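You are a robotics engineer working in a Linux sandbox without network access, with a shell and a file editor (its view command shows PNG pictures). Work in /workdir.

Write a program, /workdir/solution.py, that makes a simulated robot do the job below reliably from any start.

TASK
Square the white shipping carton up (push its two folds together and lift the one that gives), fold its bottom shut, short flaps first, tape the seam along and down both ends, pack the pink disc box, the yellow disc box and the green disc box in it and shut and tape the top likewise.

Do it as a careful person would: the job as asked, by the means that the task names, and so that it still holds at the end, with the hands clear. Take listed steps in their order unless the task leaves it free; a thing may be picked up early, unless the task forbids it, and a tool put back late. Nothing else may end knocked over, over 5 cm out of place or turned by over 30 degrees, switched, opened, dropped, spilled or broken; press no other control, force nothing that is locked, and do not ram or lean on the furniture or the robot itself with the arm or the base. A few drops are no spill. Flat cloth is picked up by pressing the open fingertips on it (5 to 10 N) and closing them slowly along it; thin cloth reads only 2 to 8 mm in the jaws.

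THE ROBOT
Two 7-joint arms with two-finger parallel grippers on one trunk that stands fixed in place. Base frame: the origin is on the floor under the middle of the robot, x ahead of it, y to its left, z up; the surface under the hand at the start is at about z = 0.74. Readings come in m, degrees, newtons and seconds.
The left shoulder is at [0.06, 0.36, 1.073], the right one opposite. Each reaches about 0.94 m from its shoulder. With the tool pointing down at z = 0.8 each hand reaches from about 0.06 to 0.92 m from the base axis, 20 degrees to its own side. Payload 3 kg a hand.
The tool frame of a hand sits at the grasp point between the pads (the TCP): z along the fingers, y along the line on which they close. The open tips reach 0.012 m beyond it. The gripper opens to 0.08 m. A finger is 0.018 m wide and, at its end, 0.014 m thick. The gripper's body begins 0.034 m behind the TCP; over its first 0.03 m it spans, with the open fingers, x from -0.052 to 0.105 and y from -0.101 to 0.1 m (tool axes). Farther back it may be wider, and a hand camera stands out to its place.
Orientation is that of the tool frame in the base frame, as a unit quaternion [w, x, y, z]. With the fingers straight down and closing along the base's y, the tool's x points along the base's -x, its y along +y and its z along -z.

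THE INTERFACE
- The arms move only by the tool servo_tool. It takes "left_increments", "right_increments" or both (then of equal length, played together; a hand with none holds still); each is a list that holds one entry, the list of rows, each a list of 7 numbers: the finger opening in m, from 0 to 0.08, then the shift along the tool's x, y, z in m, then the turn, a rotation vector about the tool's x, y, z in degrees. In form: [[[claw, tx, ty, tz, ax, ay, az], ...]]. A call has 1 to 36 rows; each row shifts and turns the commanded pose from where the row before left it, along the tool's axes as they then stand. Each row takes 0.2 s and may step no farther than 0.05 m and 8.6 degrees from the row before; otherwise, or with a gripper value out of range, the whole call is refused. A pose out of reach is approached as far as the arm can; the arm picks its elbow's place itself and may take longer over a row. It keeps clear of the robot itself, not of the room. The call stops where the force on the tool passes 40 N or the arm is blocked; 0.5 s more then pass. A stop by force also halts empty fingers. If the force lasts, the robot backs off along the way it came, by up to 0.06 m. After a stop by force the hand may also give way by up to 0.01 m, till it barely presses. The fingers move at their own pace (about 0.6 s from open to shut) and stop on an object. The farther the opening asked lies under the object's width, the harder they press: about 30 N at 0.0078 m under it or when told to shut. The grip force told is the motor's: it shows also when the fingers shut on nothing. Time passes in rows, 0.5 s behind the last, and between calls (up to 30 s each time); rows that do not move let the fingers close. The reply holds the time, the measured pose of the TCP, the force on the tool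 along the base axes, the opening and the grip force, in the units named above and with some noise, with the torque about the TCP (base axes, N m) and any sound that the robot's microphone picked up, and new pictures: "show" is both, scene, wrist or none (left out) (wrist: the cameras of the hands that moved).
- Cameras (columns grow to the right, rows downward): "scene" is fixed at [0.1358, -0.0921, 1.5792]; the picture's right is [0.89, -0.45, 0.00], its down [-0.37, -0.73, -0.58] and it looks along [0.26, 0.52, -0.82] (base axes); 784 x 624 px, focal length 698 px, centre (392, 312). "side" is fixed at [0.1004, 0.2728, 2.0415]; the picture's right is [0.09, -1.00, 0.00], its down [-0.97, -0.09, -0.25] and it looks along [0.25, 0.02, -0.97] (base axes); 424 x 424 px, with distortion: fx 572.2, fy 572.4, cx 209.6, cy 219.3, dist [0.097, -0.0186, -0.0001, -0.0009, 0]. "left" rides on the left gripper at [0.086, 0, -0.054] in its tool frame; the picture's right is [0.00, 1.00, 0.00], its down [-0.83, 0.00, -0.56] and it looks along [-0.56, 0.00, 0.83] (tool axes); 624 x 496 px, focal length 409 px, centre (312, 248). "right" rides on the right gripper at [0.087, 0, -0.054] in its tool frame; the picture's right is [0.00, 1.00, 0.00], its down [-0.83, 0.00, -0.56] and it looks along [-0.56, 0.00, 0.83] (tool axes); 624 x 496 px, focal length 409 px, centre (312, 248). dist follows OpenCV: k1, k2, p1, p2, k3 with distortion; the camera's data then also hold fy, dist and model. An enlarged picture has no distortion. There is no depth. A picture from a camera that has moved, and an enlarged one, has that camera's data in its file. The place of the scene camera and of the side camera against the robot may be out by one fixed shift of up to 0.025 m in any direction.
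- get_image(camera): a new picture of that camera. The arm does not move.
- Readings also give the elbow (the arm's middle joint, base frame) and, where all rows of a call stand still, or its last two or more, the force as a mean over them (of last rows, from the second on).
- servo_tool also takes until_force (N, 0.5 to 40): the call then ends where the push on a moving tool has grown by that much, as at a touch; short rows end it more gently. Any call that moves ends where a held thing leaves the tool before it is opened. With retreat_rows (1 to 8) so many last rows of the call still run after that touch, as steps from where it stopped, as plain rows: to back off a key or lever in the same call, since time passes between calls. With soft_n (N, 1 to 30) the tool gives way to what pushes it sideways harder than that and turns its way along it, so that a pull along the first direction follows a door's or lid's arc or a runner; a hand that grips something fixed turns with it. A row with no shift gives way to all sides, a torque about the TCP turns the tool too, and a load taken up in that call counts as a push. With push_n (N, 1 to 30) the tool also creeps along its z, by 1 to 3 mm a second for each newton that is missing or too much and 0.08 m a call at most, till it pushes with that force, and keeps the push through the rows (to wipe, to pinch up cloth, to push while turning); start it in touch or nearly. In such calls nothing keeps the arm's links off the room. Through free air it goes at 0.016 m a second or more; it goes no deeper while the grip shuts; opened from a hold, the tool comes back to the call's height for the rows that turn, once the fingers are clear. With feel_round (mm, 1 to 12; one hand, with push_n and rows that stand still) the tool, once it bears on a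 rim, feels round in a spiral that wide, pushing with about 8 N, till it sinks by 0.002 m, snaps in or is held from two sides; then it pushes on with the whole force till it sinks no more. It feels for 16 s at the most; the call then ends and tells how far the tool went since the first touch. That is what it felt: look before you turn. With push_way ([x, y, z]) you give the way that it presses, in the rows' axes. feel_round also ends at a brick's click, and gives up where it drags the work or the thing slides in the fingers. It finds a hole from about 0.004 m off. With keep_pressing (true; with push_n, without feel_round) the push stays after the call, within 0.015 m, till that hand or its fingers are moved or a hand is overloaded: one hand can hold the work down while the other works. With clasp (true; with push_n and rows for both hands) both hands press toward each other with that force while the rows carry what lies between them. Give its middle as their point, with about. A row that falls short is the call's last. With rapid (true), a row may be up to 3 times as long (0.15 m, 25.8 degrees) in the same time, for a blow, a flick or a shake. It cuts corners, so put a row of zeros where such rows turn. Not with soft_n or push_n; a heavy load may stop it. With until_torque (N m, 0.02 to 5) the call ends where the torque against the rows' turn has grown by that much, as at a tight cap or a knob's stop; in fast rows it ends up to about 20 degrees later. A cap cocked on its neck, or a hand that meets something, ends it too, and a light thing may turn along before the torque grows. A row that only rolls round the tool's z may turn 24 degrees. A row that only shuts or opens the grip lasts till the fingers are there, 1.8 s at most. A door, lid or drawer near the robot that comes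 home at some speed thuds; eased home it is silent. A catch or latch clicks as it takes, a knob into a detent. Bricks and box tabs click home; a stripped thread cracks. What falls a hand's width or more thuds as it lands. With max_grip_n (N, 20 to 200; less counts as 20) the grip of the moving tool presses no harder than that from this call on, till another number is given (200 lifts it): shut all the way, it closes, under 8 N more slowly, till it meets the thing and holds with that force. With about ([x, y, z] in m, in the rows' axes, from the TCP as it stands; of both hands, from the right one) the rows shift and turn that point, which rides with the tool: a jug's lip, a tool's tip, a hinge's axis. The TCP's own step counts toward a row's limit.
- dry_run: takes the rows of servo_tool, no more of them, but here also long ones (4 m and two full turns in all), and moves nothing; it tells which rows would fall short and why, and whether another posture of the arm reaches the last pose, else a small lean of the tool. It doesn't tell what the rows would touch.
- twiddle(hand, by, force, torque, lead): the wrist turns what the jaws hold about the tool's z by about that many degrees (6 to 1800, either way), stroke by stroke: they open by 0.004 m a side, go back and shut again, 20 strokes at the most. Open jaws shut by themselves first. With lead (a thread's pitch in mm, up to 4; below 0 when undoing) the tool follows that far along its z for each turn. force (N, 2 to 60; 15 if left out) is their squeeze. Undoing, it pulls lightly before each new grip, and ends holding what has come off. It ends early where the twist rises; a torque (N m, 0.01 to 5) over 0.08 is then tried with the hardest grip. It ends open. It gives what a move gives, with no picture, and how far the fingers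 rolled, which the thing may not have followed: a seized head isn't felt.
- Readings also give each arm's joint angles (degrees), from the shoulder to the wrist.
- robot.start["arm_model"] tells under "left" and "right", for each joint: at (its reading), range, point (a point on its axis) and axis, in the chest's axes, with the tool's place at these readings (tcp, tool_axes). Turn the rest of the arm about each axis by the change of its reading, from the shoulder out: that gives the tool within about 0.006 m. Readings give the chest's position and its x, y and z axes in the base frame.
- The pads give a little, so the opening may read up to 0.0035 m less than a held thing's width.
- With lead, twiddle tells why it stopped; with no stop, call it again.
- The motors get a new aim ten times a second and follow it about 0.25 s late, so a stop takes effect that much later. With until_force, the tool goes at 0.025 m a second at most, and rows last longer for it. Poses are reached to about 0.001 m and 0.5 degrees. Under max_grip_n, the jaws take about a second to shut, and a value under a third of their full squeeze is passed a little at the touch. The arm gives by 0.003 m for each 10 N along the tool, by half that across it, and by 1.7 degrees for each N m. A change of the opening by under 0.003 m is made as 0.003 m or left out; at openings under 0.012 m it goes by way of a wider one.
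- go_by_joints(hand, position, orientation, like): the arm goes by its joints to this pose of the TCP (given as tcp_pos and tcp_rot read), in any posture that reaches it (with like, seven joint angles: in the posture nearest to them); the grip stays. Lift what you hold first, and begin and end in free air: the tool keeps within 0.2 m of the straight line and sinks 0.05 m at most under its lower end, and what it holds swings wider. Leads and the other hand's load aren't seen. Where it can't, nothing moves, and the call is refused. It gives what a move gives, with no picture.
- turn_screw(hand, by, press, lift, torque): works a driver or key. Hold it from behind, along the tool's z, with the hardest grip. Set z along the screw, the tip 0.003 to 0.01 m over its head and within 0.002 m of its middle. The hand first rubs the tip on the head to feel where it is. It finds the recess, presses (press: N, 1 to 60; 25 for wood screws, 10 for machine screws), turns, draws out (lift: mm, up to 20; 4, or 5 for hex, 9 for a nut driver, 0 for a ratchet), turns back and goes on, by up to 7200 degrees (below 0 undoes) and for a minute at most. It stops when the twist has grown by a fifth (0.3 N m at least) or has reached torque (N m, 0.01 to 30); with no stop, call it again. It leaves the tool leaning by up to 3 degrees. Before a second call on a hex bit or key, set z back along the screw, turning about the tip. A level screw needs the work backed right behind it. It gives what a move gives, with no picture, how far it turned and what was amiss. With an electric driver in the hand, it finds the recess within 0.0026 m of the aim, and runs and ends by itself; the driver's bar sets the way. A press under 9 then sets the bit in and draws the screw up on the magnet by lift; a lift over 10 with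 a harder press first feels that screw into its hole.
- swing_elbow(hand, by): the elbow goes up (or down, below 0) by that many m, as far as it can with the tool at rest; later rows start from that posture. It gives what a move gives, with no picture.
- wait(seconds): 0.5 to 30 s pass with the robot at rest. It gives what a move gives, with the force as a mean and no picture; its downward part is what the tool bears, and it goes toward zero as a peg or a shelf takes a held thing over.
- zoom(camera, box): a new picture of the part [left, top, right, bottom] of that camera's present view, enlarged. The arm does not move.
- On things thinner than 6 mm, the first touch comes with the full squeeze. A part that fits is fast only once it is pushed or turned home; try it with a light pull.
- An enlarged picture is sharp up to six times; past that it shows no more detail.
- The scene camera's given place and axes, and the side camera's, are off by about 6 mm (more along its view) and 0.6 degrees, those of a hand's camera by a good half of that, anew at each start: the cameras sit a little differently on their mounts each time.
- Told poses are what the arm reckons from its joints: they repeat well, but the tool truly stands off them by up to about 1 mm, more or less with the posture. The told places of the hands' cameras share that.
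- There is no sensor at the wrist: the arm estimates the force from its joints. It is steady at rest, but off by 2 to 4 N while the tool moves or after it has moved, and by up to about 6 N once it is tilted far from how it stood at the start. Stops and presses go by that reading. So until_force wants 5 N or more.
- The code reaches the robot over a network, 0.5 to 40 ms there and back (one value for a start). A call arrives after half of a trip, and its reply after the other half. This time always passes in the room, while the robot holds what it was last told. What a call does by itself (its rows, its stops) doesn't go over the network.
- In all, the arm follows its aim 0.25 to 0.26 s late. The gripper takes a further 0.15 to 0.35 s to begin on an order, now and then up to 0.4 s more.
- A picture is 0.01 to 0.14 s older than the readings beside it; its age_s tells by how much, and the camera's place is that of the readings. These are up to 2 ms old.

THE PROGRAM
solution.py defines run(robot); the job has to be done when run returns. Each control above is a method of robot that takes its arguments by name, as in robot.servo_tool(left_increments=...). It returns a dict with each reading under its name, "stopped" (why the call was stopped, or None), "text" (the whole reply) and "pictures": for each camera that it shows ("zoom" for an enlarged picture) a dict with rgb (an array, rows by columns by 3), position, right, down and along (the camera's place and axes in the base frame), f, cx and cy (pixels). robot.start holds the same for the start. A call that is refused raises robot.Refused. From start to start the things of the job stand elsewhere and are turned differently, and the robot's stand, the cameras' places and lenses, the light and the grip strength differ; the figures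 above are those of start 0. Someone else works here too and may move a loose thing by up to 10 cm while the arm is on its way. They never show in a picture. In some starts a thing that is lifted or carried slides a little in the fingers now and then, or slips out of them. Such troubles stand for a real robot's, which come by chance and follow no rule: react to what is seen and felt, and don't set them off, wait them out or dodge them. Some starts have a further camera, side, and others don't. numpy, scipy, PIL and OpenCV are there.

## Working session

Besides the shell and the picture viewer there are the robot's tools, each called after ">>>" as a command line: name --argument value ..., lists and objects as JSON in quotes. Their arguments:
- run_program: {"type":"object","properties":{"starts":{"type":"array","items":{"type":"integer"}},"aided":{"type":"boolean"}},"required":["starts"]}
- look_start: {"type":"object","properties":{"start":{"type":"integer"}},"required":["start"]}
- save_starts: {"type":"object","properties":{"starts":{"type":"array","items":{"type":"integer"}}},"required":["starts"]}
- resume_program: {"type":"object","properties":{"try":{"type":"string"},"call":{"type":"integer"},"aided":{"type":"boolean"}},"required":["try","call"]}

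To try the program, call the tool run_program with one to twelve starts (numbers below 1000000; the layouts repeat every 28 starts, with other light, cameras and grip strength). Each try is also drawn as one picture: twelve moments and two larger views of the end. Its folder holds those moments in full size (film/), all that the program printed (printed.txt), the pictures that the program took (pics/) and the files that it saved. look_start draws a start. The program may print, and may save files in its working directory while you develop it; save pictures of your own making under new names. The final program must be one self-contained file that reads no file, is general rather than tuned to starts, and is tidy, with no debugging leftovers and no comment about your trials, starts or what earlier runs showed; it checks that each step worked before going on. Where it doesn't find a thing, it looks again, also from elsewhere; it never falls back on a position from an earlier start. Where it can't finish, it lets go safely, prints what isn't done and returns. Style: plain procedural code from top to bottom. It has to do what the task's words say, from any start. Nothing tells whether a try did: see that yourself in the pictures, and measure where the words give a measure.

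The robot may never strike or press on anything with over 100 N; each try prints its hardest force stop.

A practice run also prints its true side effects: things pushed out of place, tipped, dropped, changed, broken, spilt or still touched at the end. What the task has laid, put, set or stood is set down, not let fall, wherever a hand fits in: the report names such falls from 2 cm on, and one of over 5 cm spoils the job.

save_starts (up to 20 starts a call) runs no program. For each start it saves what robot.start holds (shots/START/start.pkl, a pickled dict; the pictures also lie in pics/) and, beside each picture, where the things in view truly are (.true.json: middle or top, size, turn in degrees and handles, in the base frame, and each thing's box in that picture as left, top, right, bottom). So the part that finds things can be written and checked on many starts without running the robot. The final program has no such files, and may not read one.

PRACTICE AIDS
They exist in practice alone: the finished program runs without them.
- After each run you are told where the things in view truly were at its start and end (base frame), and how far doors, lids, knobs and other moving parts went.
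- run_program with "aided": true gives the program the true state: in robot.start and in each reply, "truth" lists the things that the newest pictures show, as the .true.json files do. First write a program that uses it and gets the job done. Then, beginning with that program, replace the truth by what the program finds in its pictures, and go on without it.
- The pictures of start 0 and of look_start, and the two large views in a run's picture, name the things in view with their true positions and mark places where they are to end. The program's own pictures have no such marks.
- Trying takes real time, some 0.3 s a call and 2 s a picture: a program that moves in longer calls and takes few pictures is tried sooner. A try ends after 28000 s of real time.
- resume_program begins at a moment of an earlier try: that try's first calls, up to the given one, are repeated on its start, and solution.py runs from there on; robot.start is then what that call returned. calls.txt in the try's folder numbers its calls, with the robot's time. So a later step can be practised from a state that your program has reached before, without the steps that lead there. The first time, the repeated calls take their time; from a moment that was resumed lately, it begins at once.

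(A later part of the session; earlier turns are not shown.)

```bash
cd /workdir; cat src/core.py
```

```text
import itertools
import re

import cv2
import numpy as np
from scipy.spatial import cKDTree
from scipy.spatial.transform import Rotation

X, Y, Z = np.eye(3)
HANDS = ('left', 'right')
SIDE = {'left': 1, 'right': -1}
TABLE, TALLEST = 0.74, 1.01
TIP = np.array([0, 0, 0.012])
EYE = np.array([0.0865, 0, -0.054])
S = {}


class Snag(Exception):
    """A step did not work out."""


# ---------------------------------------------------------------- geometry

def sin(degrees):
    return np.sin(np.radians(degrees))


def cos(degrees):
    return np.cos(np.radians(degrees))


def unit(v):
    return np.array(v, float) / np.linalg.norm(v)


def rot(axis, degrees):
    return Rotation.from_rotvec(unit(axis) * np.radians(degrees)).as_matrix()


def heading(degrees):
    return np.array([cos(degrees), sin(degrees), 0])


def azimuth(v):
    return np.degrees(np.arctan2(v[1], v[0]))


def wrap(degrees, period=360):
    return (degrees + period / 2) % period - period / 2


def turn_between(R0, R1):
    return Rotation.from_matrix(R0.T @ R1).as_rotvec(degrees=True)


def frame(z, x):
    """Axes with this z, and x as near to the given one as can be."""
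    z = unit(z)
    x = unit(x - z * (x @ z))
    return np.column_stack([x, np.cross(z, x), z])


def leaning(way, degrees):
    """The direction that leans from straight down toward a level way."""
    return way * sin(degrees) - Z * cos(degrees)


def tip_at(point, R, opening, tip=TIP):
    """The hand pose that puts a point of the fingers (tool axes) at a place."""
    return point - R @ np.array(tip), R, opening


def raised(pose, by):
    return (pose[0] + by * Z,) + tuple(pose[1:])


def between(start, path, step, turn):
    """The poses at even steps from start through each pose of the path, as a list per leg."""
    legs = []
    for end in path:
        by = turn_between(start[1], end[1])
        count = int(np.ceil(max(np.linalg.norm(end[0] - start[0]) / step, np.linalg.norm(by) / turn, 1e-6) - 1e-9))
        legs.append((start, end, by, max(count, 1)))
        start = end
    return legs


def along(leg, share):
    start, end, by, _ = leg
    return start[0] + (end[0] - start[0]) * share, start[1] @ Rotation.from_rotvec(by * share, degrees=True).as_matrix()


# ---------------------------------------------------------------- moving the hands

def measured(hand):
    w, x, y, z = S['reply'][hand + '_tcp_rot']
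    return np.array(S['reply'][hand + '_tcp_pos']), Rotation.from_quat([x, y, z, w]).as_matrix()


def force(hand):
    return np.array(S['reply'][hand + '_ft_force'])


def jaws(hand):
    return S['reply'][hand + '_gripper_width']


def joints(hand):
    return np.array(S['reply'][hand + '_joint angles'], float)


def take_reply(reply):
    S['reply'] = reply
    for line in re.findall(r'heard: (.*)', reply['text']):
        S['heard'] += re.findall(r'[a-z]+', line)
    return reply


def sync(hand):
    S[hand] = measured(hand) + (S[hand][2],)


def servo(left=None, right=None, step=0.04, turn=8, hold=0, **options):
    """Leads the hands through their poses (place, axes, opening), leg by leg together. Tells why it stopped."""
    paths = {h: p if isinstance(p, list) else [p] for h, p in zip(HANDS, (left, right)) if p is not None}
    count = max(len(p) for p in paths.values())
    legs = {h: between(S[h], p + p[-1:] * (count - len(p)), step, turn) for h, p in paths.items()}
    poses = {h: [S[h]] for h in paths}
    for k in range(count):
        rows = max(legs[h][k][3] for h in paths)
        for h in paths:
            poses[h] += [along(legs[h][k], (i + 1) / rows) + (legs[h][k][1][2],) for i in range(rows)]
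    for h in paths:
        poses[h] += poses[h][-1:] * hold
    for first in range(0, len(poses[h]) - 1, 36):
        rows = {}
        for h in paths:
            part = poses[h][first:first + 37]
            rows[h + '_increments'] = [[[float(v) for v in (b[2], *(a[1].T @ (b[0] - a[0])), *turn_between(a[1], b[1]))]
                                        for a, b in zip(part, part[1:])]]
            S[h] = part[-1]
        reply = take_reply(S['robot'].servo_tool(**rows, **options))
        trace(paths)
        if reply['stopped'] or 'commanded pose' in reply['text'] or 'push_n' in options:
            for h in paths:
                sync(h)
        if reply['stopped']:
            return reply['stopped']
    return None


def work(left=None, right=None, **options):
    """A move that may touch things, and must get to its end."""
    stopped = servo(left, right, **options)
    if stopped:
        raise Snag('a move was stopped: ' + stopped)


def move(left=None, right=None, **options):
    """A move through free air; what it misses its end by is made good."""
    work(left, right, **options)
    for hand, path in zip(HANDS, (left, right)):
        for attempt in range(3):
            aim, (place, axes) = S[hand], measured(hand)
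            if path is None or np.linalg.norm(aim[0] - place) < 0.002 and np.linalg.norm(turn_between(aim[1], axes)) < 0.8:
                break
            if attempt == 2:
                if np.linalg.norm(aim[0] - place) > 0.01:
                    sync(hand)
                    raise Snag('the %s hand does not reach its place' % hand)
            else:
                sync(hand)
                work(**{hand: aim}, step=0.02, turn=4, hold=1)


def shifted(hand, by):
    return (S[hand][0] + by,) + S[hand][1:]


def set_jaws(hand, opening):
    work(**{hand: S[hand][:2] + (opening,)}, hold=3)
    return jaws(hand)


def pause(seconds):
    take_reply(S['robot'].wait(seconds=seconds))


# ---------------------------------------------------------------- choosing the arms' postures

# Balls that cover an arm: its shoulder, then its links, its wrist and its hand from these numbers on.
BALL_RADII = np.array([75, 75, 75, 75, 75, 65, 65, 65, 65, 50, 50, 50, 60, 55, 55, 55, 38, 38, 38, 28, 20]) / 1000
LINKS, WRIST, HAND = 3, 13, 16
TOOL_BALLS = np.array([[0, 0, -.245], [0, 0, -.2], [0, 0, -.15], [0, -.068, -.07], [0, 0, -.07], [0, .068, -.07],
                       [.093, 0, -.068], [0, 0, -.005]])


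def arm_chain(hand, Q):
    """Tool places, tool axes, joint points and joint axes for a batch of joint readings."""
    model = S['arms'][hand]
    R, t, points, axes = np.tile(np.eye(3), (len(Q), 1, 1)), np.tile(S['chest'], (len(Q), 1)), [], []
    for i in range(7):
        axis, point = unit(model['axis'][i]), np.array(model['point'][i])
        points.append(R @ point + t)
        axes.append(R @ axis)
        Ri = Rotation.from_rotvec((Q[:, i:i + 1] - model['at'][i]) * axis, degrees=True).as_matrix()
        t, R = t + np.einsum('nij,nj->ni', R, point - Ri @ point), R @ Ri
    return R @ np.array(model['tcp']) + t, R @ np.array(model['tool_axes']).T, np.stack(points, 1), np.stack(axes, 1)


def arm_balls(hand, Q):
    p, R, points, axes = arm_chain(hand, Q)
    shoulder, upper, elbow, wrist = (points[:, i] for i in (1, 2, 3, 4))
    balls = [shoulder - 0.12 * Z, shoulder + 0.06 * axes[:, 1], shoulder - 0.06 * axes[:, 1]]
    balls += [(shoulder + upper) / 2, upper, elbow + 0.05 * axes[:, 3], elbow - 0.05 * axes[:, 3]]
    forearm = SIDE[hand] * axes[:, 4]
    balls += [wrist + back * forearm for back in (0.3, 0.2)]
    balls += [wrist + back * forearm - 0.085 * axes[:, 5] for back in (0.13, 0.06, 0)] + [wrist]
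    return np.concatenate([np.stack(balls, 1), p[:, None] + TOOL_BALLS @ R.transpose(0, 2, 1)], 1)


def arm_solve(hand, Q, place, axes, rounds):
    """Moves each posture to the pose by the least joint motion, as the servo does."""
    for left in range(rounds, -1, -1):
        p, R, points, joint_axes = arm_chain(hand, Q)
        miss = np.hstack([place - p, 0.3 * Rotation.from_matrix(axes @ R.transpose(0, 2, 1)).as_rotvec()])
        if not left:
            return Q, np.linalg.norm(miss, axis=1)
        J = np.concatenate([np.cross(joint_axes, p[:, None] - points), 0.3 * joint_axes], 2)
        dq = (J @ np.linalg.solve(J.transpose(0, 2, 1) @ J + 1e-4 * np.eye(6), miss[..., None]))[..., 0]
        Q = Q + np.degrees(dq / np.maximum(1, np.abs(dq).max(1, keepdims=True) / 0.4))


def shortfall(room, wanted):
    return np.clip(1 - room / wanted, 0, None) ** 2


def posture_cost(hand, Q, other, paired=False):
    """Grows near the joints' ends, the room's wall, the things on the table and the other arm's balls.
    Hands that work as a pair may come near each other."""
    low, high = np.array(S['arms'][hand]['range']).T
    low[3] = 30
    margin = np.minimum(Q - low, high - Q)
    cost = shortfall(margin, 25).sum(1) + 20 * (margin.min(1) < 2) + 0.5 * (Q[:, 2] / 90) ** 2
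    balls = arm_balls(hand, Q)
    normal, distance = S['wall']
    to_wall = distance - balls @ normal - BALL_RADII
    cost += 6 * shortfall(to_wall[:, LINKS:WRIST].min(1), 0.05) + shortfall(to_wall[:, WRIST:].min(1), 0.03)
    cost += 3 * shortfall((balls[..., 2] - BALL_RADII)[:, LINKS:HAND].min(1) - TABLE - 0.08, 0.05)
    cost += 0.3 * shortfall(balls[:, 5:7, 2].mean(1) - 1.0, 0.3)
    gaps = np.linalg.norm(balls[:, :, None] - other, axis=3) - BALL_RADII[:, None] - BALL_RADII
    gaps[..., HAND:, HAND:] += 1 if paired else -0.015
    return cost + 4 * shortfall(gaps.min((1, 2)), 0.06) + 20 * (to_wall[:, LINKS:].min(1) < 0.002)


def follow(hand, Q, path, other):
    """The worst cost of each posture as the servo leads it along the path, and the postures at the path's poses.
    The other arm's balls are given for each pose if the hands work as a pair, or once if it stands still."""
    paired, other = len(other) > 1, np.broadcast_to(other, (len(path),) + other.shape[1:])
    worst, track = posture_cost(hand, Q, other[0], paired), [Q]
    for k, leg in enumerate(between(path[0], path[1:], 0.04, 10)):
        for i in range(leg[3]):
            share, before = (i + 1) / leg[3], Q
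            Q, miss = arm_solve(hand, Q, *along(leg, share), 3)
            jump = np.clip(np.abs(Q - before).max(1) / 22 - 1, 0, None)
            cost = posture_cost(hand, Q, other[k] * (1 - share) + other[k + 1] * share, paired)
            worst = np.maximum(worst, cost + 1000 * miss * (miss > 0.001) + 3 * jump)
        track.append(Q)
    return worst, np.stack(track, 1)


def postures(hand, pose):
    """A spread of the postures that reach a pose."""
    low, high = np.array(S['arms'][hand]['range']).T
    spread = (-60, -30, 0, 30, 60)
    Q = np.array([joints(hand)] + [[a, 25, b, 120, c, 55, 0] for a in spread for b in spread for c in (-110, -40, 40, 110)])
    twist = Rotation.from_matrix(arm_chain(hand, Q)[1].transpose(0, 2, 1) @ pose[1]).as_quat()
    Q[:, 6] -= SIDE[hand] * np.degrees(2 * np.arctan2(twist[:, 2], twist[:, 3]))
    Q, miss = arm_solve(hand, Q, pose[0], pose[1], 20)
    Q = wrap(Q - (low + high) / 2) + (low + high) / 2
    Q = Q[(miss < 0.001) & (Q > low).all(1) & (Q < high).all(1)]
    return Q[np.unique(np.round(Q / 8), axis=0, return_index=True)[1]]


def other_arm(hand):
    other = HANDS[hand == 'left']
    return arm_balls(other, joints(other)[None])


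def other_shoulder(hand):
    return other_arm(hand) + 9 * (np.arange(len(BALL_RADII)) >= LINKS)[:, None]


def plan(hand, path, standing, working=None):
    """The ways to get to the path's first pose, the best first: (rank, postures along the path, whether by the joints).
    The other arm's balls are given as it stands meanwhile, and as it then works along the path, if it does."""
    now, Q = joints(hand)[None], postures(hand, path[0])
    at_rest = posture_cost(hand, now, standing[0])[0]
    way, track = follow(hand, now, [S[hand], path[0]], standing)
    start, ways = measured(hand)[0], np.zeros(len(Q))
    for share in np.linspace(0.1, 0.9, 7) if len(Q) else ():
        midway = now + (Q - now) * share
        place = arm_chain(hand, midway)[0]
        stray = np.linalg.norm(place - start - (path[0][0] - start) * share, axis=1)
        sunk = min(start[2], path[0][0][2]) - place[:, 2]
        ways = np.maximum(ways, posture_cost(hand, midway, standing[0]) + 2 * (stray > 0.18) + 2 * (sunk > 0.045))
    effort = np.append(0.25 + 0.07 * (np.abs(Q - now)[:, :6].sum(1) / 90) ** 2, 0)
    cost, tracks = follow(hand, np.vstack([Q, track[:, -1]]), path, standing if working is None else working)
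    rank = cost + effort + 0.7 * np.clip(np.append(ways, way) - np.maximum(cost, at_rest), 0, None)
    return [(rank[k], tracks[k], k < len(Q)) for k in np.argsort(rank) if rank[k] < 15]


def clear_height(axes):
    """How high the tool must be, turned this way, for the whole hand to pass over all that stands on the table."""
    return TALLEST + 0.07 - ((TOOL_BALLS @ axes.T)[:, 2] - BALL_RADII[-len(TOOL_BALLS):]).min()


def above(pose):
    return raised(pose, max(0, clear_height(pose[1]) - pose[0][2]))


def rise(*hands):
    low = {h: above(S[h]) for h in hands if above(S[h])[0][2] > S[h][0][2] + 0.005}
    if low:
        work(**low)


def travel(hand, pose, ways):
    """Takes the first of these ways that the robot will go. Gives the postures planned from there on."""
    x, y, z, w = Rotation.from_matrix(pose[1]).as_quat()
    for rank, track, by_joints in ways[:6]:
        if by_joints:
            try:
                reply = take_reply(S['robot'].go_by_joints(hand=hand, position=pose[0].tolist(), like=track[0].tolist(),
                                                           orientation=[float(v) for v in (w, x, y, z)]))
            except S['robot'].Refused:
                continue
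            sync(hand)
            if reply['stopped']:
                raise Snag('a move was stopped: ' + reply['stopped'])
        move(**{hand: pose})
        trace_plan(hand, rank, by_joints, track)
        return track
    raise Snag('the %s arm has no posture for the next move' % hand)


def apart(right, left):
    """The right hand's pose, taken so far to its side that both hands can turn freely."""
    ahead, aside, _ = (left[0] - right[0]) @ rot(Z, S['work'][2])
    by = np.sqrt(0.32 ** 2 - ahead ** 2) - aside if abs(ahead) < 0.32 else 0
    return (right[0] - max(by, 0) * heading(S['work'][2] + 90),) + right[1:]


def reach_both(*choices):
    """Takes both hands over the first poses of two paths that are gone in step, in postures that suit the whole paths.
    Of several such pairs it takes the easiest, and tells which."""
    rise(*HANDS)
    found = []
    for k, (left, right) in enumerate(choices):
        left, right = [above(left[0])] * 2 + left, [apart(above(right[0]), left[0]), above(right[0])] + right
        for rank, track, _ in plan('left', left, other_shoulder('left'))[:4]:
            ways = plan('right', right, other_arm('right'), arm_balls('left', track))
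            found += [(rank + ways[0][0], k, left, right, ways)] if ways else []
    if not found:
        raise Snag('the arms have no postures for the next move')
    _, best, left, right, ways = min(found, key=lambda entry: entry[0])
    track = travel('right', right[0], ways)
    travel('left', left[0], plan('left', left, other_arm('left'), arm_balls('right', track)))
    move(right=right[1])
    return best


def looking(target, way, slope, distance):
    """The hand pose whose camera sees the target along a level way, so many degrees downward."""
    axes = frame(leaning(way, 56 - slope), -way)
    return target - distance * leaning(way, 90 - slope) - axes @ EYE, axes, 0.08


def reach(hand, *paths):
    """Takes the hand over the first pose of a path, in a posture that suits the whole path.
    Of several it takes the first that is easy for the arm, or else the easiest, and tells which."""
    rise(hand)
    found = []
    for k, path in enumerate(paths):
        found += [(ways[0][0] + 0.2 * k, k, ways) for ways in [plan(hand, [above(path[0])] + path, other_arm(hand))] if ways]
        if found and found[-1][0] < 1.5:
            break
    if not found:
        raise Snag('the %s arm has no posture for the next move' % hand)
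    _, best, ways = min(found, key=lambda entry: entry[:2])
    travel(hand, above(paths[best][0]), ways)
    return best


def park(*hands, back=0):
    """Each hand goes to its own side, from where it looks at the work; so much farther back if the other needs the room."""
    rise(*hands)
    if 'right' in hands and apart(S['right'], S['left'])[0][1] < S['right'][0][1]:
        work(right=apart(S['right'], S['left']))
    x, y, yaw = S['work']
    for hand in sorted(hands, reverse=True):
        reach(hand, *([looking(np.array([x, y, TABLE + 0.14]), heading(yaw - aside * SIDE[hand]), slope - 50 * back, distance + back)]
                      for aside, slope, distance in ((55, 52, 0.48), (40, 49, 0.5), (25, 42, 0.52), (15, 35, 0.6))))


def make_way(hand):
    park(HANDS[hand == 'left'], back=0.14)


def begin(robot):
    S.update(robot=robot, arms=robot.start['arm_model'], chest=np.array(robot.start['chest position']),
             heard=[], casts={}, mounts=np.zeros((2, 6)), at={}, held={})
    take_reply(robot.start)
    for hand in HANDS:
        S[hand] = measured(hand) + (min(jaws(hand), 0.08),)
```

```bash
cd /workdir; cat src/job.py
```

```text
# ---------------------------------------------------------------- taking hold and letting go

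def grip(hand, least, most, what):
    if not least < set_jaws(hand, 0.0) < most:
        raise Snag('the %s does not sit in the hand' % what)


def withdraw(hand, opening, by=0.05):
    set_jaws(hand, opening)
    S['held'].pop(hand, None)
    work(**{hand: shifted(hand, -by * S[hand][1][:, 2])}, step=0.01)


def put_back(hand):
    """Sets what the hand holds down where it was taken."""
    home = S['held'][hand]
    if np.linalg.norm((S[hand][0] - home[0])[:2]) > 0.01:
        move(**{hand: raised(home, 0.25)}, step=0.02, turn=4)
    servo(**{hand: raised(home, 0.03)}, step=0.012)
    servo(**{hand: raised(home, -0.004)}, step=0.003, until_force=6)
    note('down', hand)
    withdraw(hand, 0.07)


def let_go():
    """Sets down what the hands hold, and takes them up."""
    for hand in HANDS:
        sync(hand)
        if jaws(hand) < 0.015:
            S['held'].pop(hand, None)
        if hand not in S['held'] and S[hand][2] == 0:
            if jaws(hand) > 0.0012:
                servo(**{hand: shifted(hand, -0.04 * Z)}, step=0.004, until_force=6)
            servo(**{hand: S[hand][:2] + (min(jaws(hand) + 0.015, 0.08),)}, hold=3)
        servo(**{hand: shifted(hand, 0.015 * (Z - S[hand][1][:, 2]))}, step=0.005)
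    for hand in HANDS:
        servo(**{hand: above(S[hand])}, step=0.015)
    for hand in list(S['held']):
        put_back(hand)


# ---------------------------------------------------------------- making room

def carried_along(pose, start, end):
    """Where a hand's pose goes if it rides on a thing that goes from start to end."""
    turn = rot(Z, end[2] - start[2])
    return placed(0 * Z, end) + turn @ (pose[0] - placed(0 * Z, start)), turn @ pose[1], pose[2]


def lower_onto(name, hand, grasp, height):
    """Takes the open hand down round a thing, by where it sees the thing from this height."""
    move(**{hand: raised(grasp, height)}, step=0.025)
    seen = seen_again(name, hand)
    if seen is None:
        raise Snag('the %s is not where it was' % name)
    grasp, S['at'][name] = carried_along(grasp, S['at'][name], seen), seen
    move(**{hand: raised(grasp, height - 0.025)}, step=0.015)
    work(**{hand: grasp}, step=0.006, until_force=8)


def shift_box(colour, kept_clear):
    """Slides a box to a place where it is in nobody's way and can be taken squarely."""
    def go(_):
        options = [(box, grasp, goal) for box, grasp in box_grasps(colour)[:6]
                   for goal in itertools.islice(free_places(colour, box, grasp, kept_clear), 0, 12, 6)]
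        return options[reach('left', *([grasp, carried_along(grasp, box, goal)] for box, grasp, goal in options))]

    box, grasp, goal = approach(colour, go, 'left')
    print('   shift', colour, I(box * (1e3, 1e3, 1)), I(goal * (1e3, 1e3, 1)), 'askew %d' % wrap(azimuth(grasp[1][:, 0]) - box[2]))
    lower_onto(colour, 'left', grasp, 0.05)
    grip('left', 0.027, 0.07, colour + ' box')
    note('grip', 'left')
    there = carried_along(grasp, box, goal)[:2] + (0.0,)
    work(left=[raised(S['left'], 0.003), raised(there, 0.003), there], step=0.006, turn=4)
    withdraw('left', grasp[2])
    S['at'][colour] = goal
    find_again(colour, True)


def drag_flat_carton(goal, gain):
    """Open fingertips press on the carton's middle and take it along. They turn farther than it is to turn, as it lags."""
    def go(flat):
        route = drag_route(flat, goal)
        options = [(hand, [tip_at(placed(0.012 * Z, at), frame(-Z, heading(flat[2] + turn + gain * (at[2] - flat[2]))), 0.08)
                           for at in route]) for hand in HANDS for turn in (90, 270)]
        hand, path = min(options, key=lambda option: strain(*option))
        print('   route', hand, *[I(at * (1e3, 1e3, 1)) for at in route])
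        make_way(hand)
        reach(hand, path)
        return hand, path

    hand, path = approach('flat carton', go, *HANDS)
    move(**{hand: raised(path[0], 0.012)}, step=0.02)
    free = force(hand)[2]
    for depth in np.arange(0.003, 0.014, 0.002):
        work(**{hand: raised(path[0], -depth)}, step=0.005, hold=2)
        if force(hand)[2] - free > 8:
            break
    work(**{hand: [raised(pose, -depth) for pose in path]}, step=0.007, turn=3, hold=2)
    work(**{hand: shifted(hand, 0.03 * Z)}, step=0.01)
    see_carton('flat carton', goal)


def lay_out():
    """Chooses where to work, clears that place of boxes and brings the flat carton there."""
    S['work'] = choose_work_place()
    print('   work', I(S['work'] * (1e3, 1e3, 1)), S['dbg'])
    goal = choose_flat_place(carton(), S['work'])
    print('   flat', I(goal * (1e3, 1e3, 1)), S['dbg'])
    needed = np.vstack([work_sweep(S['work']), flat_sweep(goal)])
    for colour in COLOURS:
        if room(needed, [colour]) < 0.014:
            find_again(colour, True)
            shift_box(colour, needed)
    gain = 1.1
    for _ in range(6):
        if same_place(carton(), goal, 0.012, 5):
            return
        asked = wrap(goal[2] - carton()[2])
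        drag_flat_carton(goal, gain)
        if abs(asked) > 8:
            gain = np.clip(gain / max(1 - wrap(goal[2] - carton()[2]) / asked, 0.1), 1, 2)
    raise Snag('the flat carton does not come to its place')


# ---------------------------------------------------------------- squaring the carton up and turning it over

def square_up():
    """Pushes the folds together and lifts them, well past square, as the card springs back. Leaves it on a short wall."""
    def go(flat):
        wide = [raised(pose, 0.012) for pose in fold_poses(flat, 2, 0, -0.024, 0)]
        reach_both([[first] + path[::5] for first, path in zip(wide, fold_paths(flat, OPENING))])
        return flat, wide

    flat, wide = approach('flat carton', go, *HANDS)
    opening, aside = fold_paths(flat, OPENING), heading(flat[2] + 90)
    move(*wide, step=0.02)
    work(*(raised(path[0], 0.004) for path in opening), step=0.004)
    work(opening[0][0], opening[1][0], step=0.001)
    work(*opening, hold=2)
    pause(30)
    pause(15)
    work(*fold_paths(flat, EASING))
    work(shifted('left', 0.03 * (Z + aside)), shifted('right', 0.03 * Z - 0.02 * aside), step=0.006)


def is_squared():
    return see_carton('lying sleeve', lying_pose(carton()))


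def stand_up(shut):
    """Pinches a long flap of the lying carton, and stands the carton at the work place with that end on top."""
    def go(lying):
        path = standing_path(lying, S['work'], shut)
        make_way('right')
        reach('right', path)
        return path

    before, pinch, *swing = approach(S['form'], go, *HANDS)
    move(right=before)
    work(right=pinch, step=0.01)
    grip('right', 0.0012, 0.006, 'flap')
    work(right=swing, step=0.008, turn=4, hold=2)
    set_jaws('right', 0.04)
    work(right=shifted('right', 0.05 * Z), step=0.01)


def stands(shut):
    return see_carton(standing_form(shut), opened(S['work'], 0 if shut else 5))


def standing_form(shut):
    return 'standing carton' if shut else 'standing sleeve'


def tip_over():
    """Takes the carton between both hands and lays it on its far end, with its mouth toward the robot."""
    pose = carton()
    reach_both([[first] + path[::3] for first, path in zip(clasp_poses(pose, pose, 0, 0, -0.025), tipping_paths(pose, S['work'], 0))])
    work(*clasp_poses(pose, pose, 0, 0, -0.025), step=0.01, until_force=10)
    work(*clasp_poses(pose, pose, 0, 0, -0.008), step=0.008, hold=3)
    free = force('left') - force('right')
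    for press in np.arange(0.002, 0.013, 0.0015):
        work(*clasp_poses(pose, pose, 0, 0, press), step=0.004, hold=3)
        if (force('left') - force('right') - free) @ heading(pose[2] + 90) > 22:
            break
    else:
        raise Snag('the carton is not between the hands')
    work(*tipping_paths(pose, S['work'], press), step=0.006, turn=3, hold=2)
    work(*clasp_poses(pose, S['work'], 90, 0, -0.025), step=0.006)


def lies():
    return see_carton('lying carton', opened(S['work']))


# ---------------------------------------------------------------- folding the flaps

SHORT_FLAPS, LONG_FLAPS = [4, 5], [6, 7]


def fold_short_flaps(packed):
    """Folds both at once, so that the carton stays where it is, and holds them past level till the creases have set."""
    def go(pose):
        far, near = (short_flap_path(pose, packed, end, 100 if packed else 105) for end in (1, -1))
        return (near, far) if reach_both((far[::5], near[::5]), (near[::5], far[::5])) else (far, near)

    left, right = approach(S['form'], go, *HANDS)
    move(left[0], right[0], step=0.02)
    work(left, right)
    note('shorts', 'left', 'right')
    pause(20)
    work(left[:8:-1], right[:8:-1])


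def short_flaps_folded(packed):
    see_carton(S['form'], np.r_[carton()[:4], 62, 62, carton()[LONG_FLAPS]], *SHORT_FLAPS)
    return carton()[SHORT_FLAPS].min() > 35


def fold_long_flaps(packed):
    """The left hand keeps the short flaps down till the right long flap lies on them, and then folds the left one."""
    def go(pose):
        keeping, lefts, rights = long_flap_paths(pose, packed, packed)
        reach_both((keeping[:1] + keeping + [lefts[0], lefts[-1]], rights[:1] + rights[-1:] * 5))
        return keeping, lefts, rights, heading(pose[2] + 90)

    keeping, lefts, rights, aside = approach(S['form'], go, *HANDS)
    move(raised(keeping[0], 0.056), rights[0], step=0.02)
    work(left=keeping[0], step=0.006, hold=2)
    work(right=rights, step=0.004)
    note('A', 'left', 'right')
    work(left=keeping[1:] + lefts[:1], step=0.02)
    work(left=lefts, step=0.004)
    work(raised(lefts[-1], -0.0035), raised(rights[-1], -0.0035), hold=2)
    note('longs', 'left', 'right')
    pause(20)
    work(lefts[:-7:-1], rights[:-7:-1], step=0.01)
    work(shifted('left', 0.02 * (Z + aside)), shifted('right', 0.02 * (Z - aside)), step=0.01)


def long_flaps_folded(packed):
    see_carton(S['form'], opened(carton(), 0, 80, 50), *LONG_FLAPS)
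    return carton()[LONG_FLAPS].min() > 30


def spread_long_flaps():
    """Bends both long flaps outward, so that the hand can go down to the rim between them."""
    def go(pose):
        paths = spreading_paths(pose)
        reach_both([path[::5] for path in paths])
        return paths

    paths = approach(S['form'], go, *HANDS)
    move(*(raised(path[0], 0.03) for path in paths), step=0.02)
    work(*paths, step=0.006, hold=10)
    work(*([path[4], path[3], raised(path[3], 0.06)] for path in paths), step=0.01)


def long_flaps_spread():
    see_carton(S['form'], opened(carton(), 0, 0, -58), *LONG_FLAPS)
    return carton()[LONG_FLAPS].max() < -40


# ---------------------------------------------------------------- taping

def roll(top, ahead, *keys):
    """Takes the roller through these places (way, height, lean). Gives what was heard."""
    S['heard'] = []
    work(right=[rolling(top, ahead, *key) for key in keys], step=0.004, turn=3, hold=3)
    S['log'] += ' %s:%s%s' % (I(np.array(keys[-1][:2]) * 1e3), I([force('right') @ ahead, force('right')[2]]), ''.join(w[0] for w in S['heard']))
    if not 0.018 < jaws('right') < 0.03:
        raise Snag('the tape gun does not sit in the hand')
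    return S['heard']


def bear_on_wall(top, ahead, way, height, lean):
    """Brings the roller in toward an end wall till it presses the tape on. Gives how far along the seam it then is."""
    inward = -np.sign(way)
    roll(top, ahead, (way, height, lean))
    free, loose = force('right'), jaws('right')
    for _ in range(16):
        way += 0.0015 * inward
        heard = roll(top, ahead, (way, height, lean))
        if (force('right') - free) @ ahead * inward > 5.5 or jaws('right') > loose + 0.0003:
            return way
        if inward > 0 and 'rip' in heard:
            return way + 0.001
    raise Snag('the roller does not meet the wall')


def run_tape(top, ahead, holding):
    """Up the far end, along the seam and down the near end, where tipping the gun back cuts the tape."""
    S['log'] = '   '
    move(right=[rolling(top, ahead, -0.13, 0.03, -8), rolling(top, ahead, -0.126, DOWN, -8)], step=0.01)
    free = force('right')[2]
    way = bear_on_wall(top, ahead, -0.121, DOWN, -8)
    if 'rip' not in roll(top, ahead, (way, -0.003, -8), (way - 0.001, 0.007, -8)):
        raise Snag('the tape does not stick')
    roll(top, ahead, (way + 0.003, 0.014, -8), (-0.093, 0.014, -8))
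    height = 0.0105
    for way in (-0.085, -0.06, -0.03, 0, 0.03, 0.06, 0.096):
        if 'snap' in roll(top, ahead, (way, height, np.interp(way, (-0.1, 0, 0.096), (-8, -18, 36)))):
            raise Snag('the tape is cut too soon')
        height += np.clip(0.0002 * (force('right')[2] - free - 8), -0.001, 0.002)
        if way == 0:
            work(left=holding[1:5], step=0.02)
            work(left=holding[5], step=0.004, hold=2)
    roll(top, ahead, (0.104, height - 0.001, 40), (0.113, 0.006, 45), (0.12, 0.003, 50))
    way = bear_on_wall(top, ahead, 0.12, -0.008, 56)
    roll(top, ahead, (way, -0.012, 56), (way, DOWN, 56))
    for lean in range(48, 19, -4):
        if 'snap' in roll(top, ahead, (way + 0.001, DOWN, lean)):
            break
    else:
        raise Snag('the tape is not cut')
    print(S.pop('log'))
    work(right=[rolling(top, ahead, 0.135, DOWN + 0.008, lean), rolling(top, ahead, 0.145, 0.06, lean)], step=0.012)


def tape_seam(packed):
    def go(pose):
        top, ahead, left = site(pose, rim_height(packed) + 0.0015)
        grasp, holding = gun_grasp(S['at']['tape gun'], 0.07), holding_path(pose, packed)
        beside = rolling(top - 0.15 * left, ahead, -0.13, 0.03, -8)
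        reach_both((holding[:1] * 5 + holding + holding[-1:] * 4, [grasp, raised(grasp, 0.27), beside] + taping_path(pose, packed)))
        return top, ahead, left, grasp, holding, beside

    find_again('tape gun')
    top, ahead, left, grasp, holding, beside = approach(S['form'], go, 'left')
    move(left=raised(holding[0], 0.06))
    work(left=holding[0], step=0.005, hold=2)
    lower_onto('tape gun', 'right', grasp, 0.07)
    grip('right', 0.019, 0.025, 'tape gun')
    S['held']['right'] = S['right']
    work(right=raised(S['right'], 0.02), step=0.005)
    work(right=raised(S['right'], 0.25), step=0.012)
    move(right=beside, step=0.02, turn=4)
    run_tape(top, ahead, holding)
    work(left=raised(holding[-1], 0.06), step=0.01)
    work(right=rolling(top - 0.2 * left, ahead, 0.1, 0.06, 30), step=0.02, turn=4)
    put_back('right')


def shows_tape(views, points):
    tones = [lookup(view['tone'], project(view, points)) for view in views]
    print('     tape', [round(float(np.mean(tone[:, :2].sum(1) > 0.5)), 2) for tone in tones])
    return any(np.mean(tone[:, :2].sum(1) > 0.5) > 0.85 for tone in tones)


def is_taped(packed):
    """There is tape along the seam, as low as the flaps lie when they are flat, and down each end that a hand can look at."""
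    see_carton(S['form'], opened(carton(), 0, 90, 90))
    views, top = S['views'], rim_height(packed) + 0.001
    pose = refine(views, SHAPES[S['form']], opened(carton(), 0, 90, 90), (6, 4, 3))
    if not shows_tape(views, placed(lattice(np.linspace(-0.095, 0.095, 20), (-0.008, 0.008), [top]), pose)):
        return False
    S['at'][S['form']] = pose
    for end in (-1, 1):
        points = placed(lattice([end * (LENGTH + 0.001)], (-0.008, 0, 0.008), top - np.linspace(0.008, 0.028, 5)), pose)
        if end > 0 or not shows_tape(views, points):
            closer = look_at(points.mean(0), -end * heading(pose[2]), 62, 0.36)
            if closer and not shows_tape(closer, points):
                return False
    return True


# ---------------------------------------------------------------- packing

def square_grasps(colour):
    return [grasp for way in (0, 180) for grasp in [box_grasp(S['at'][colour] + (0, 0, way))]
            if room(hand_points(grasp, raised(grasp, 0.025), raised(grasp, 0.05)), other_things(colour)) > 0.012]


def pack(colour):
    """Takes a box by its faces, a little off its middle, and stands it in the carton."""
    def go(_):
        grasps = square_grasps(colour)
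        return grasps[reach('left', *([grasp, above(grasp), above(put), put] for grasp in grasps), *([grasp] for grasp in grasps)) % len(grasps)]

    find_again(colour, True)
    for _ in range(3):
        if not square_grasps(colour):
            shift_box(colour, placed(slab(0.15, 0.15, 0.04), carton()))
    put = slot_pose(carton(), SLOTS[colour])
    grasp = approach(colour, go, 'left')
    lower_onto(colour, 'left', grasp, 0.05)
    grip('left', 0.028, 0.035, colour + ' box')
    S['held']['left'] = S['left']
    work(left=above(S['left']), step=0.015)
    reach('left', [put])
    move(left=raised(put, 0.17), step=0.02)
    if seen_again(S['form'], 'right') is None:
        put = slot_pose(find_again(S['form']), SLOTS[colour])
        move(left=raised(put, 0.17), step=0.02, turn=6)
    servo(left=put, step=0.006, until_force=8)
    note('in', 'left')
    if S['left'][0][2] > put[0][2] + 0.025:
        raise Snag('the %s box does not go in' % colour)
    withdraw('left', 0.037, 0.11)


def is_packed(colour):
    see_carton(S['form'], carton())
    points = placed(slab(LENGTH - 0.02, WIDTH - 0.015, 0.08), carton())
    tones = [lookup(view['tone'], project(view, points)) for view in S['views']]
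    print('     inside', [round(float(np.mean(likeness(tone, colour) > 0.4)), 2) for tone in tones])
    if any(np.mean(likeness(tone, colour) > 0.4) > 0.03 for tone in tones):
        del S['at'][colour]
    return colour not in S['at']


# ---------------------------------------------------------------- the job

STEPS = [('look the table over', survey, None), ('bring the flat carton within reach', lay_out, None),
         ('square the carton up', square_up, is_squared), ('stand it bottom up', stand_up, stands, False),
         ('fold the short bottom flaps', fold_short_flaps, short_flaps_folded, False),
         ('fold the long bottom flaps', fold_long_flaps, long_flaps_folded, False),
         ('tape the bottom', tape_seam, is_taped, False),
         ('lay the carton down', tip_over, lies), ('stand it upright', stand_up, stands, True),
         ('spread the long top flaps', spread_long_flaps, long_flaps_spread),
         *[('pack the %s box' % colour, pack, is_packed, colour) for colour in COLOURS],
         ('fold the short top flaps', fold_short_flaps, short_flaps_folded, True),
         ('fold the long top flaps', fold_long_flaps, long_flaps_folded, True),
         ('tape the top', tape_seam, is_taped, True)]


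def carry_out(words, action, check, *arguments):
    """Does a step, and again if it has not worked. Tells whether it is done."""
    for _ in range(3):
        try:
            try:
                action(*arguments)
            except Snag as snag:
                print('SNAG Trouble while trying to %s: %s.' % (words, snag))
                trouble()
                let_go()
                if check is None:
                    continue
            if check is None or check(*arguments):
                return True
            print('SNAG not done', words)
        except Snag as snag:
            print('SNAG Cannot go on: %s.' % snag)
            return False
    return False
```

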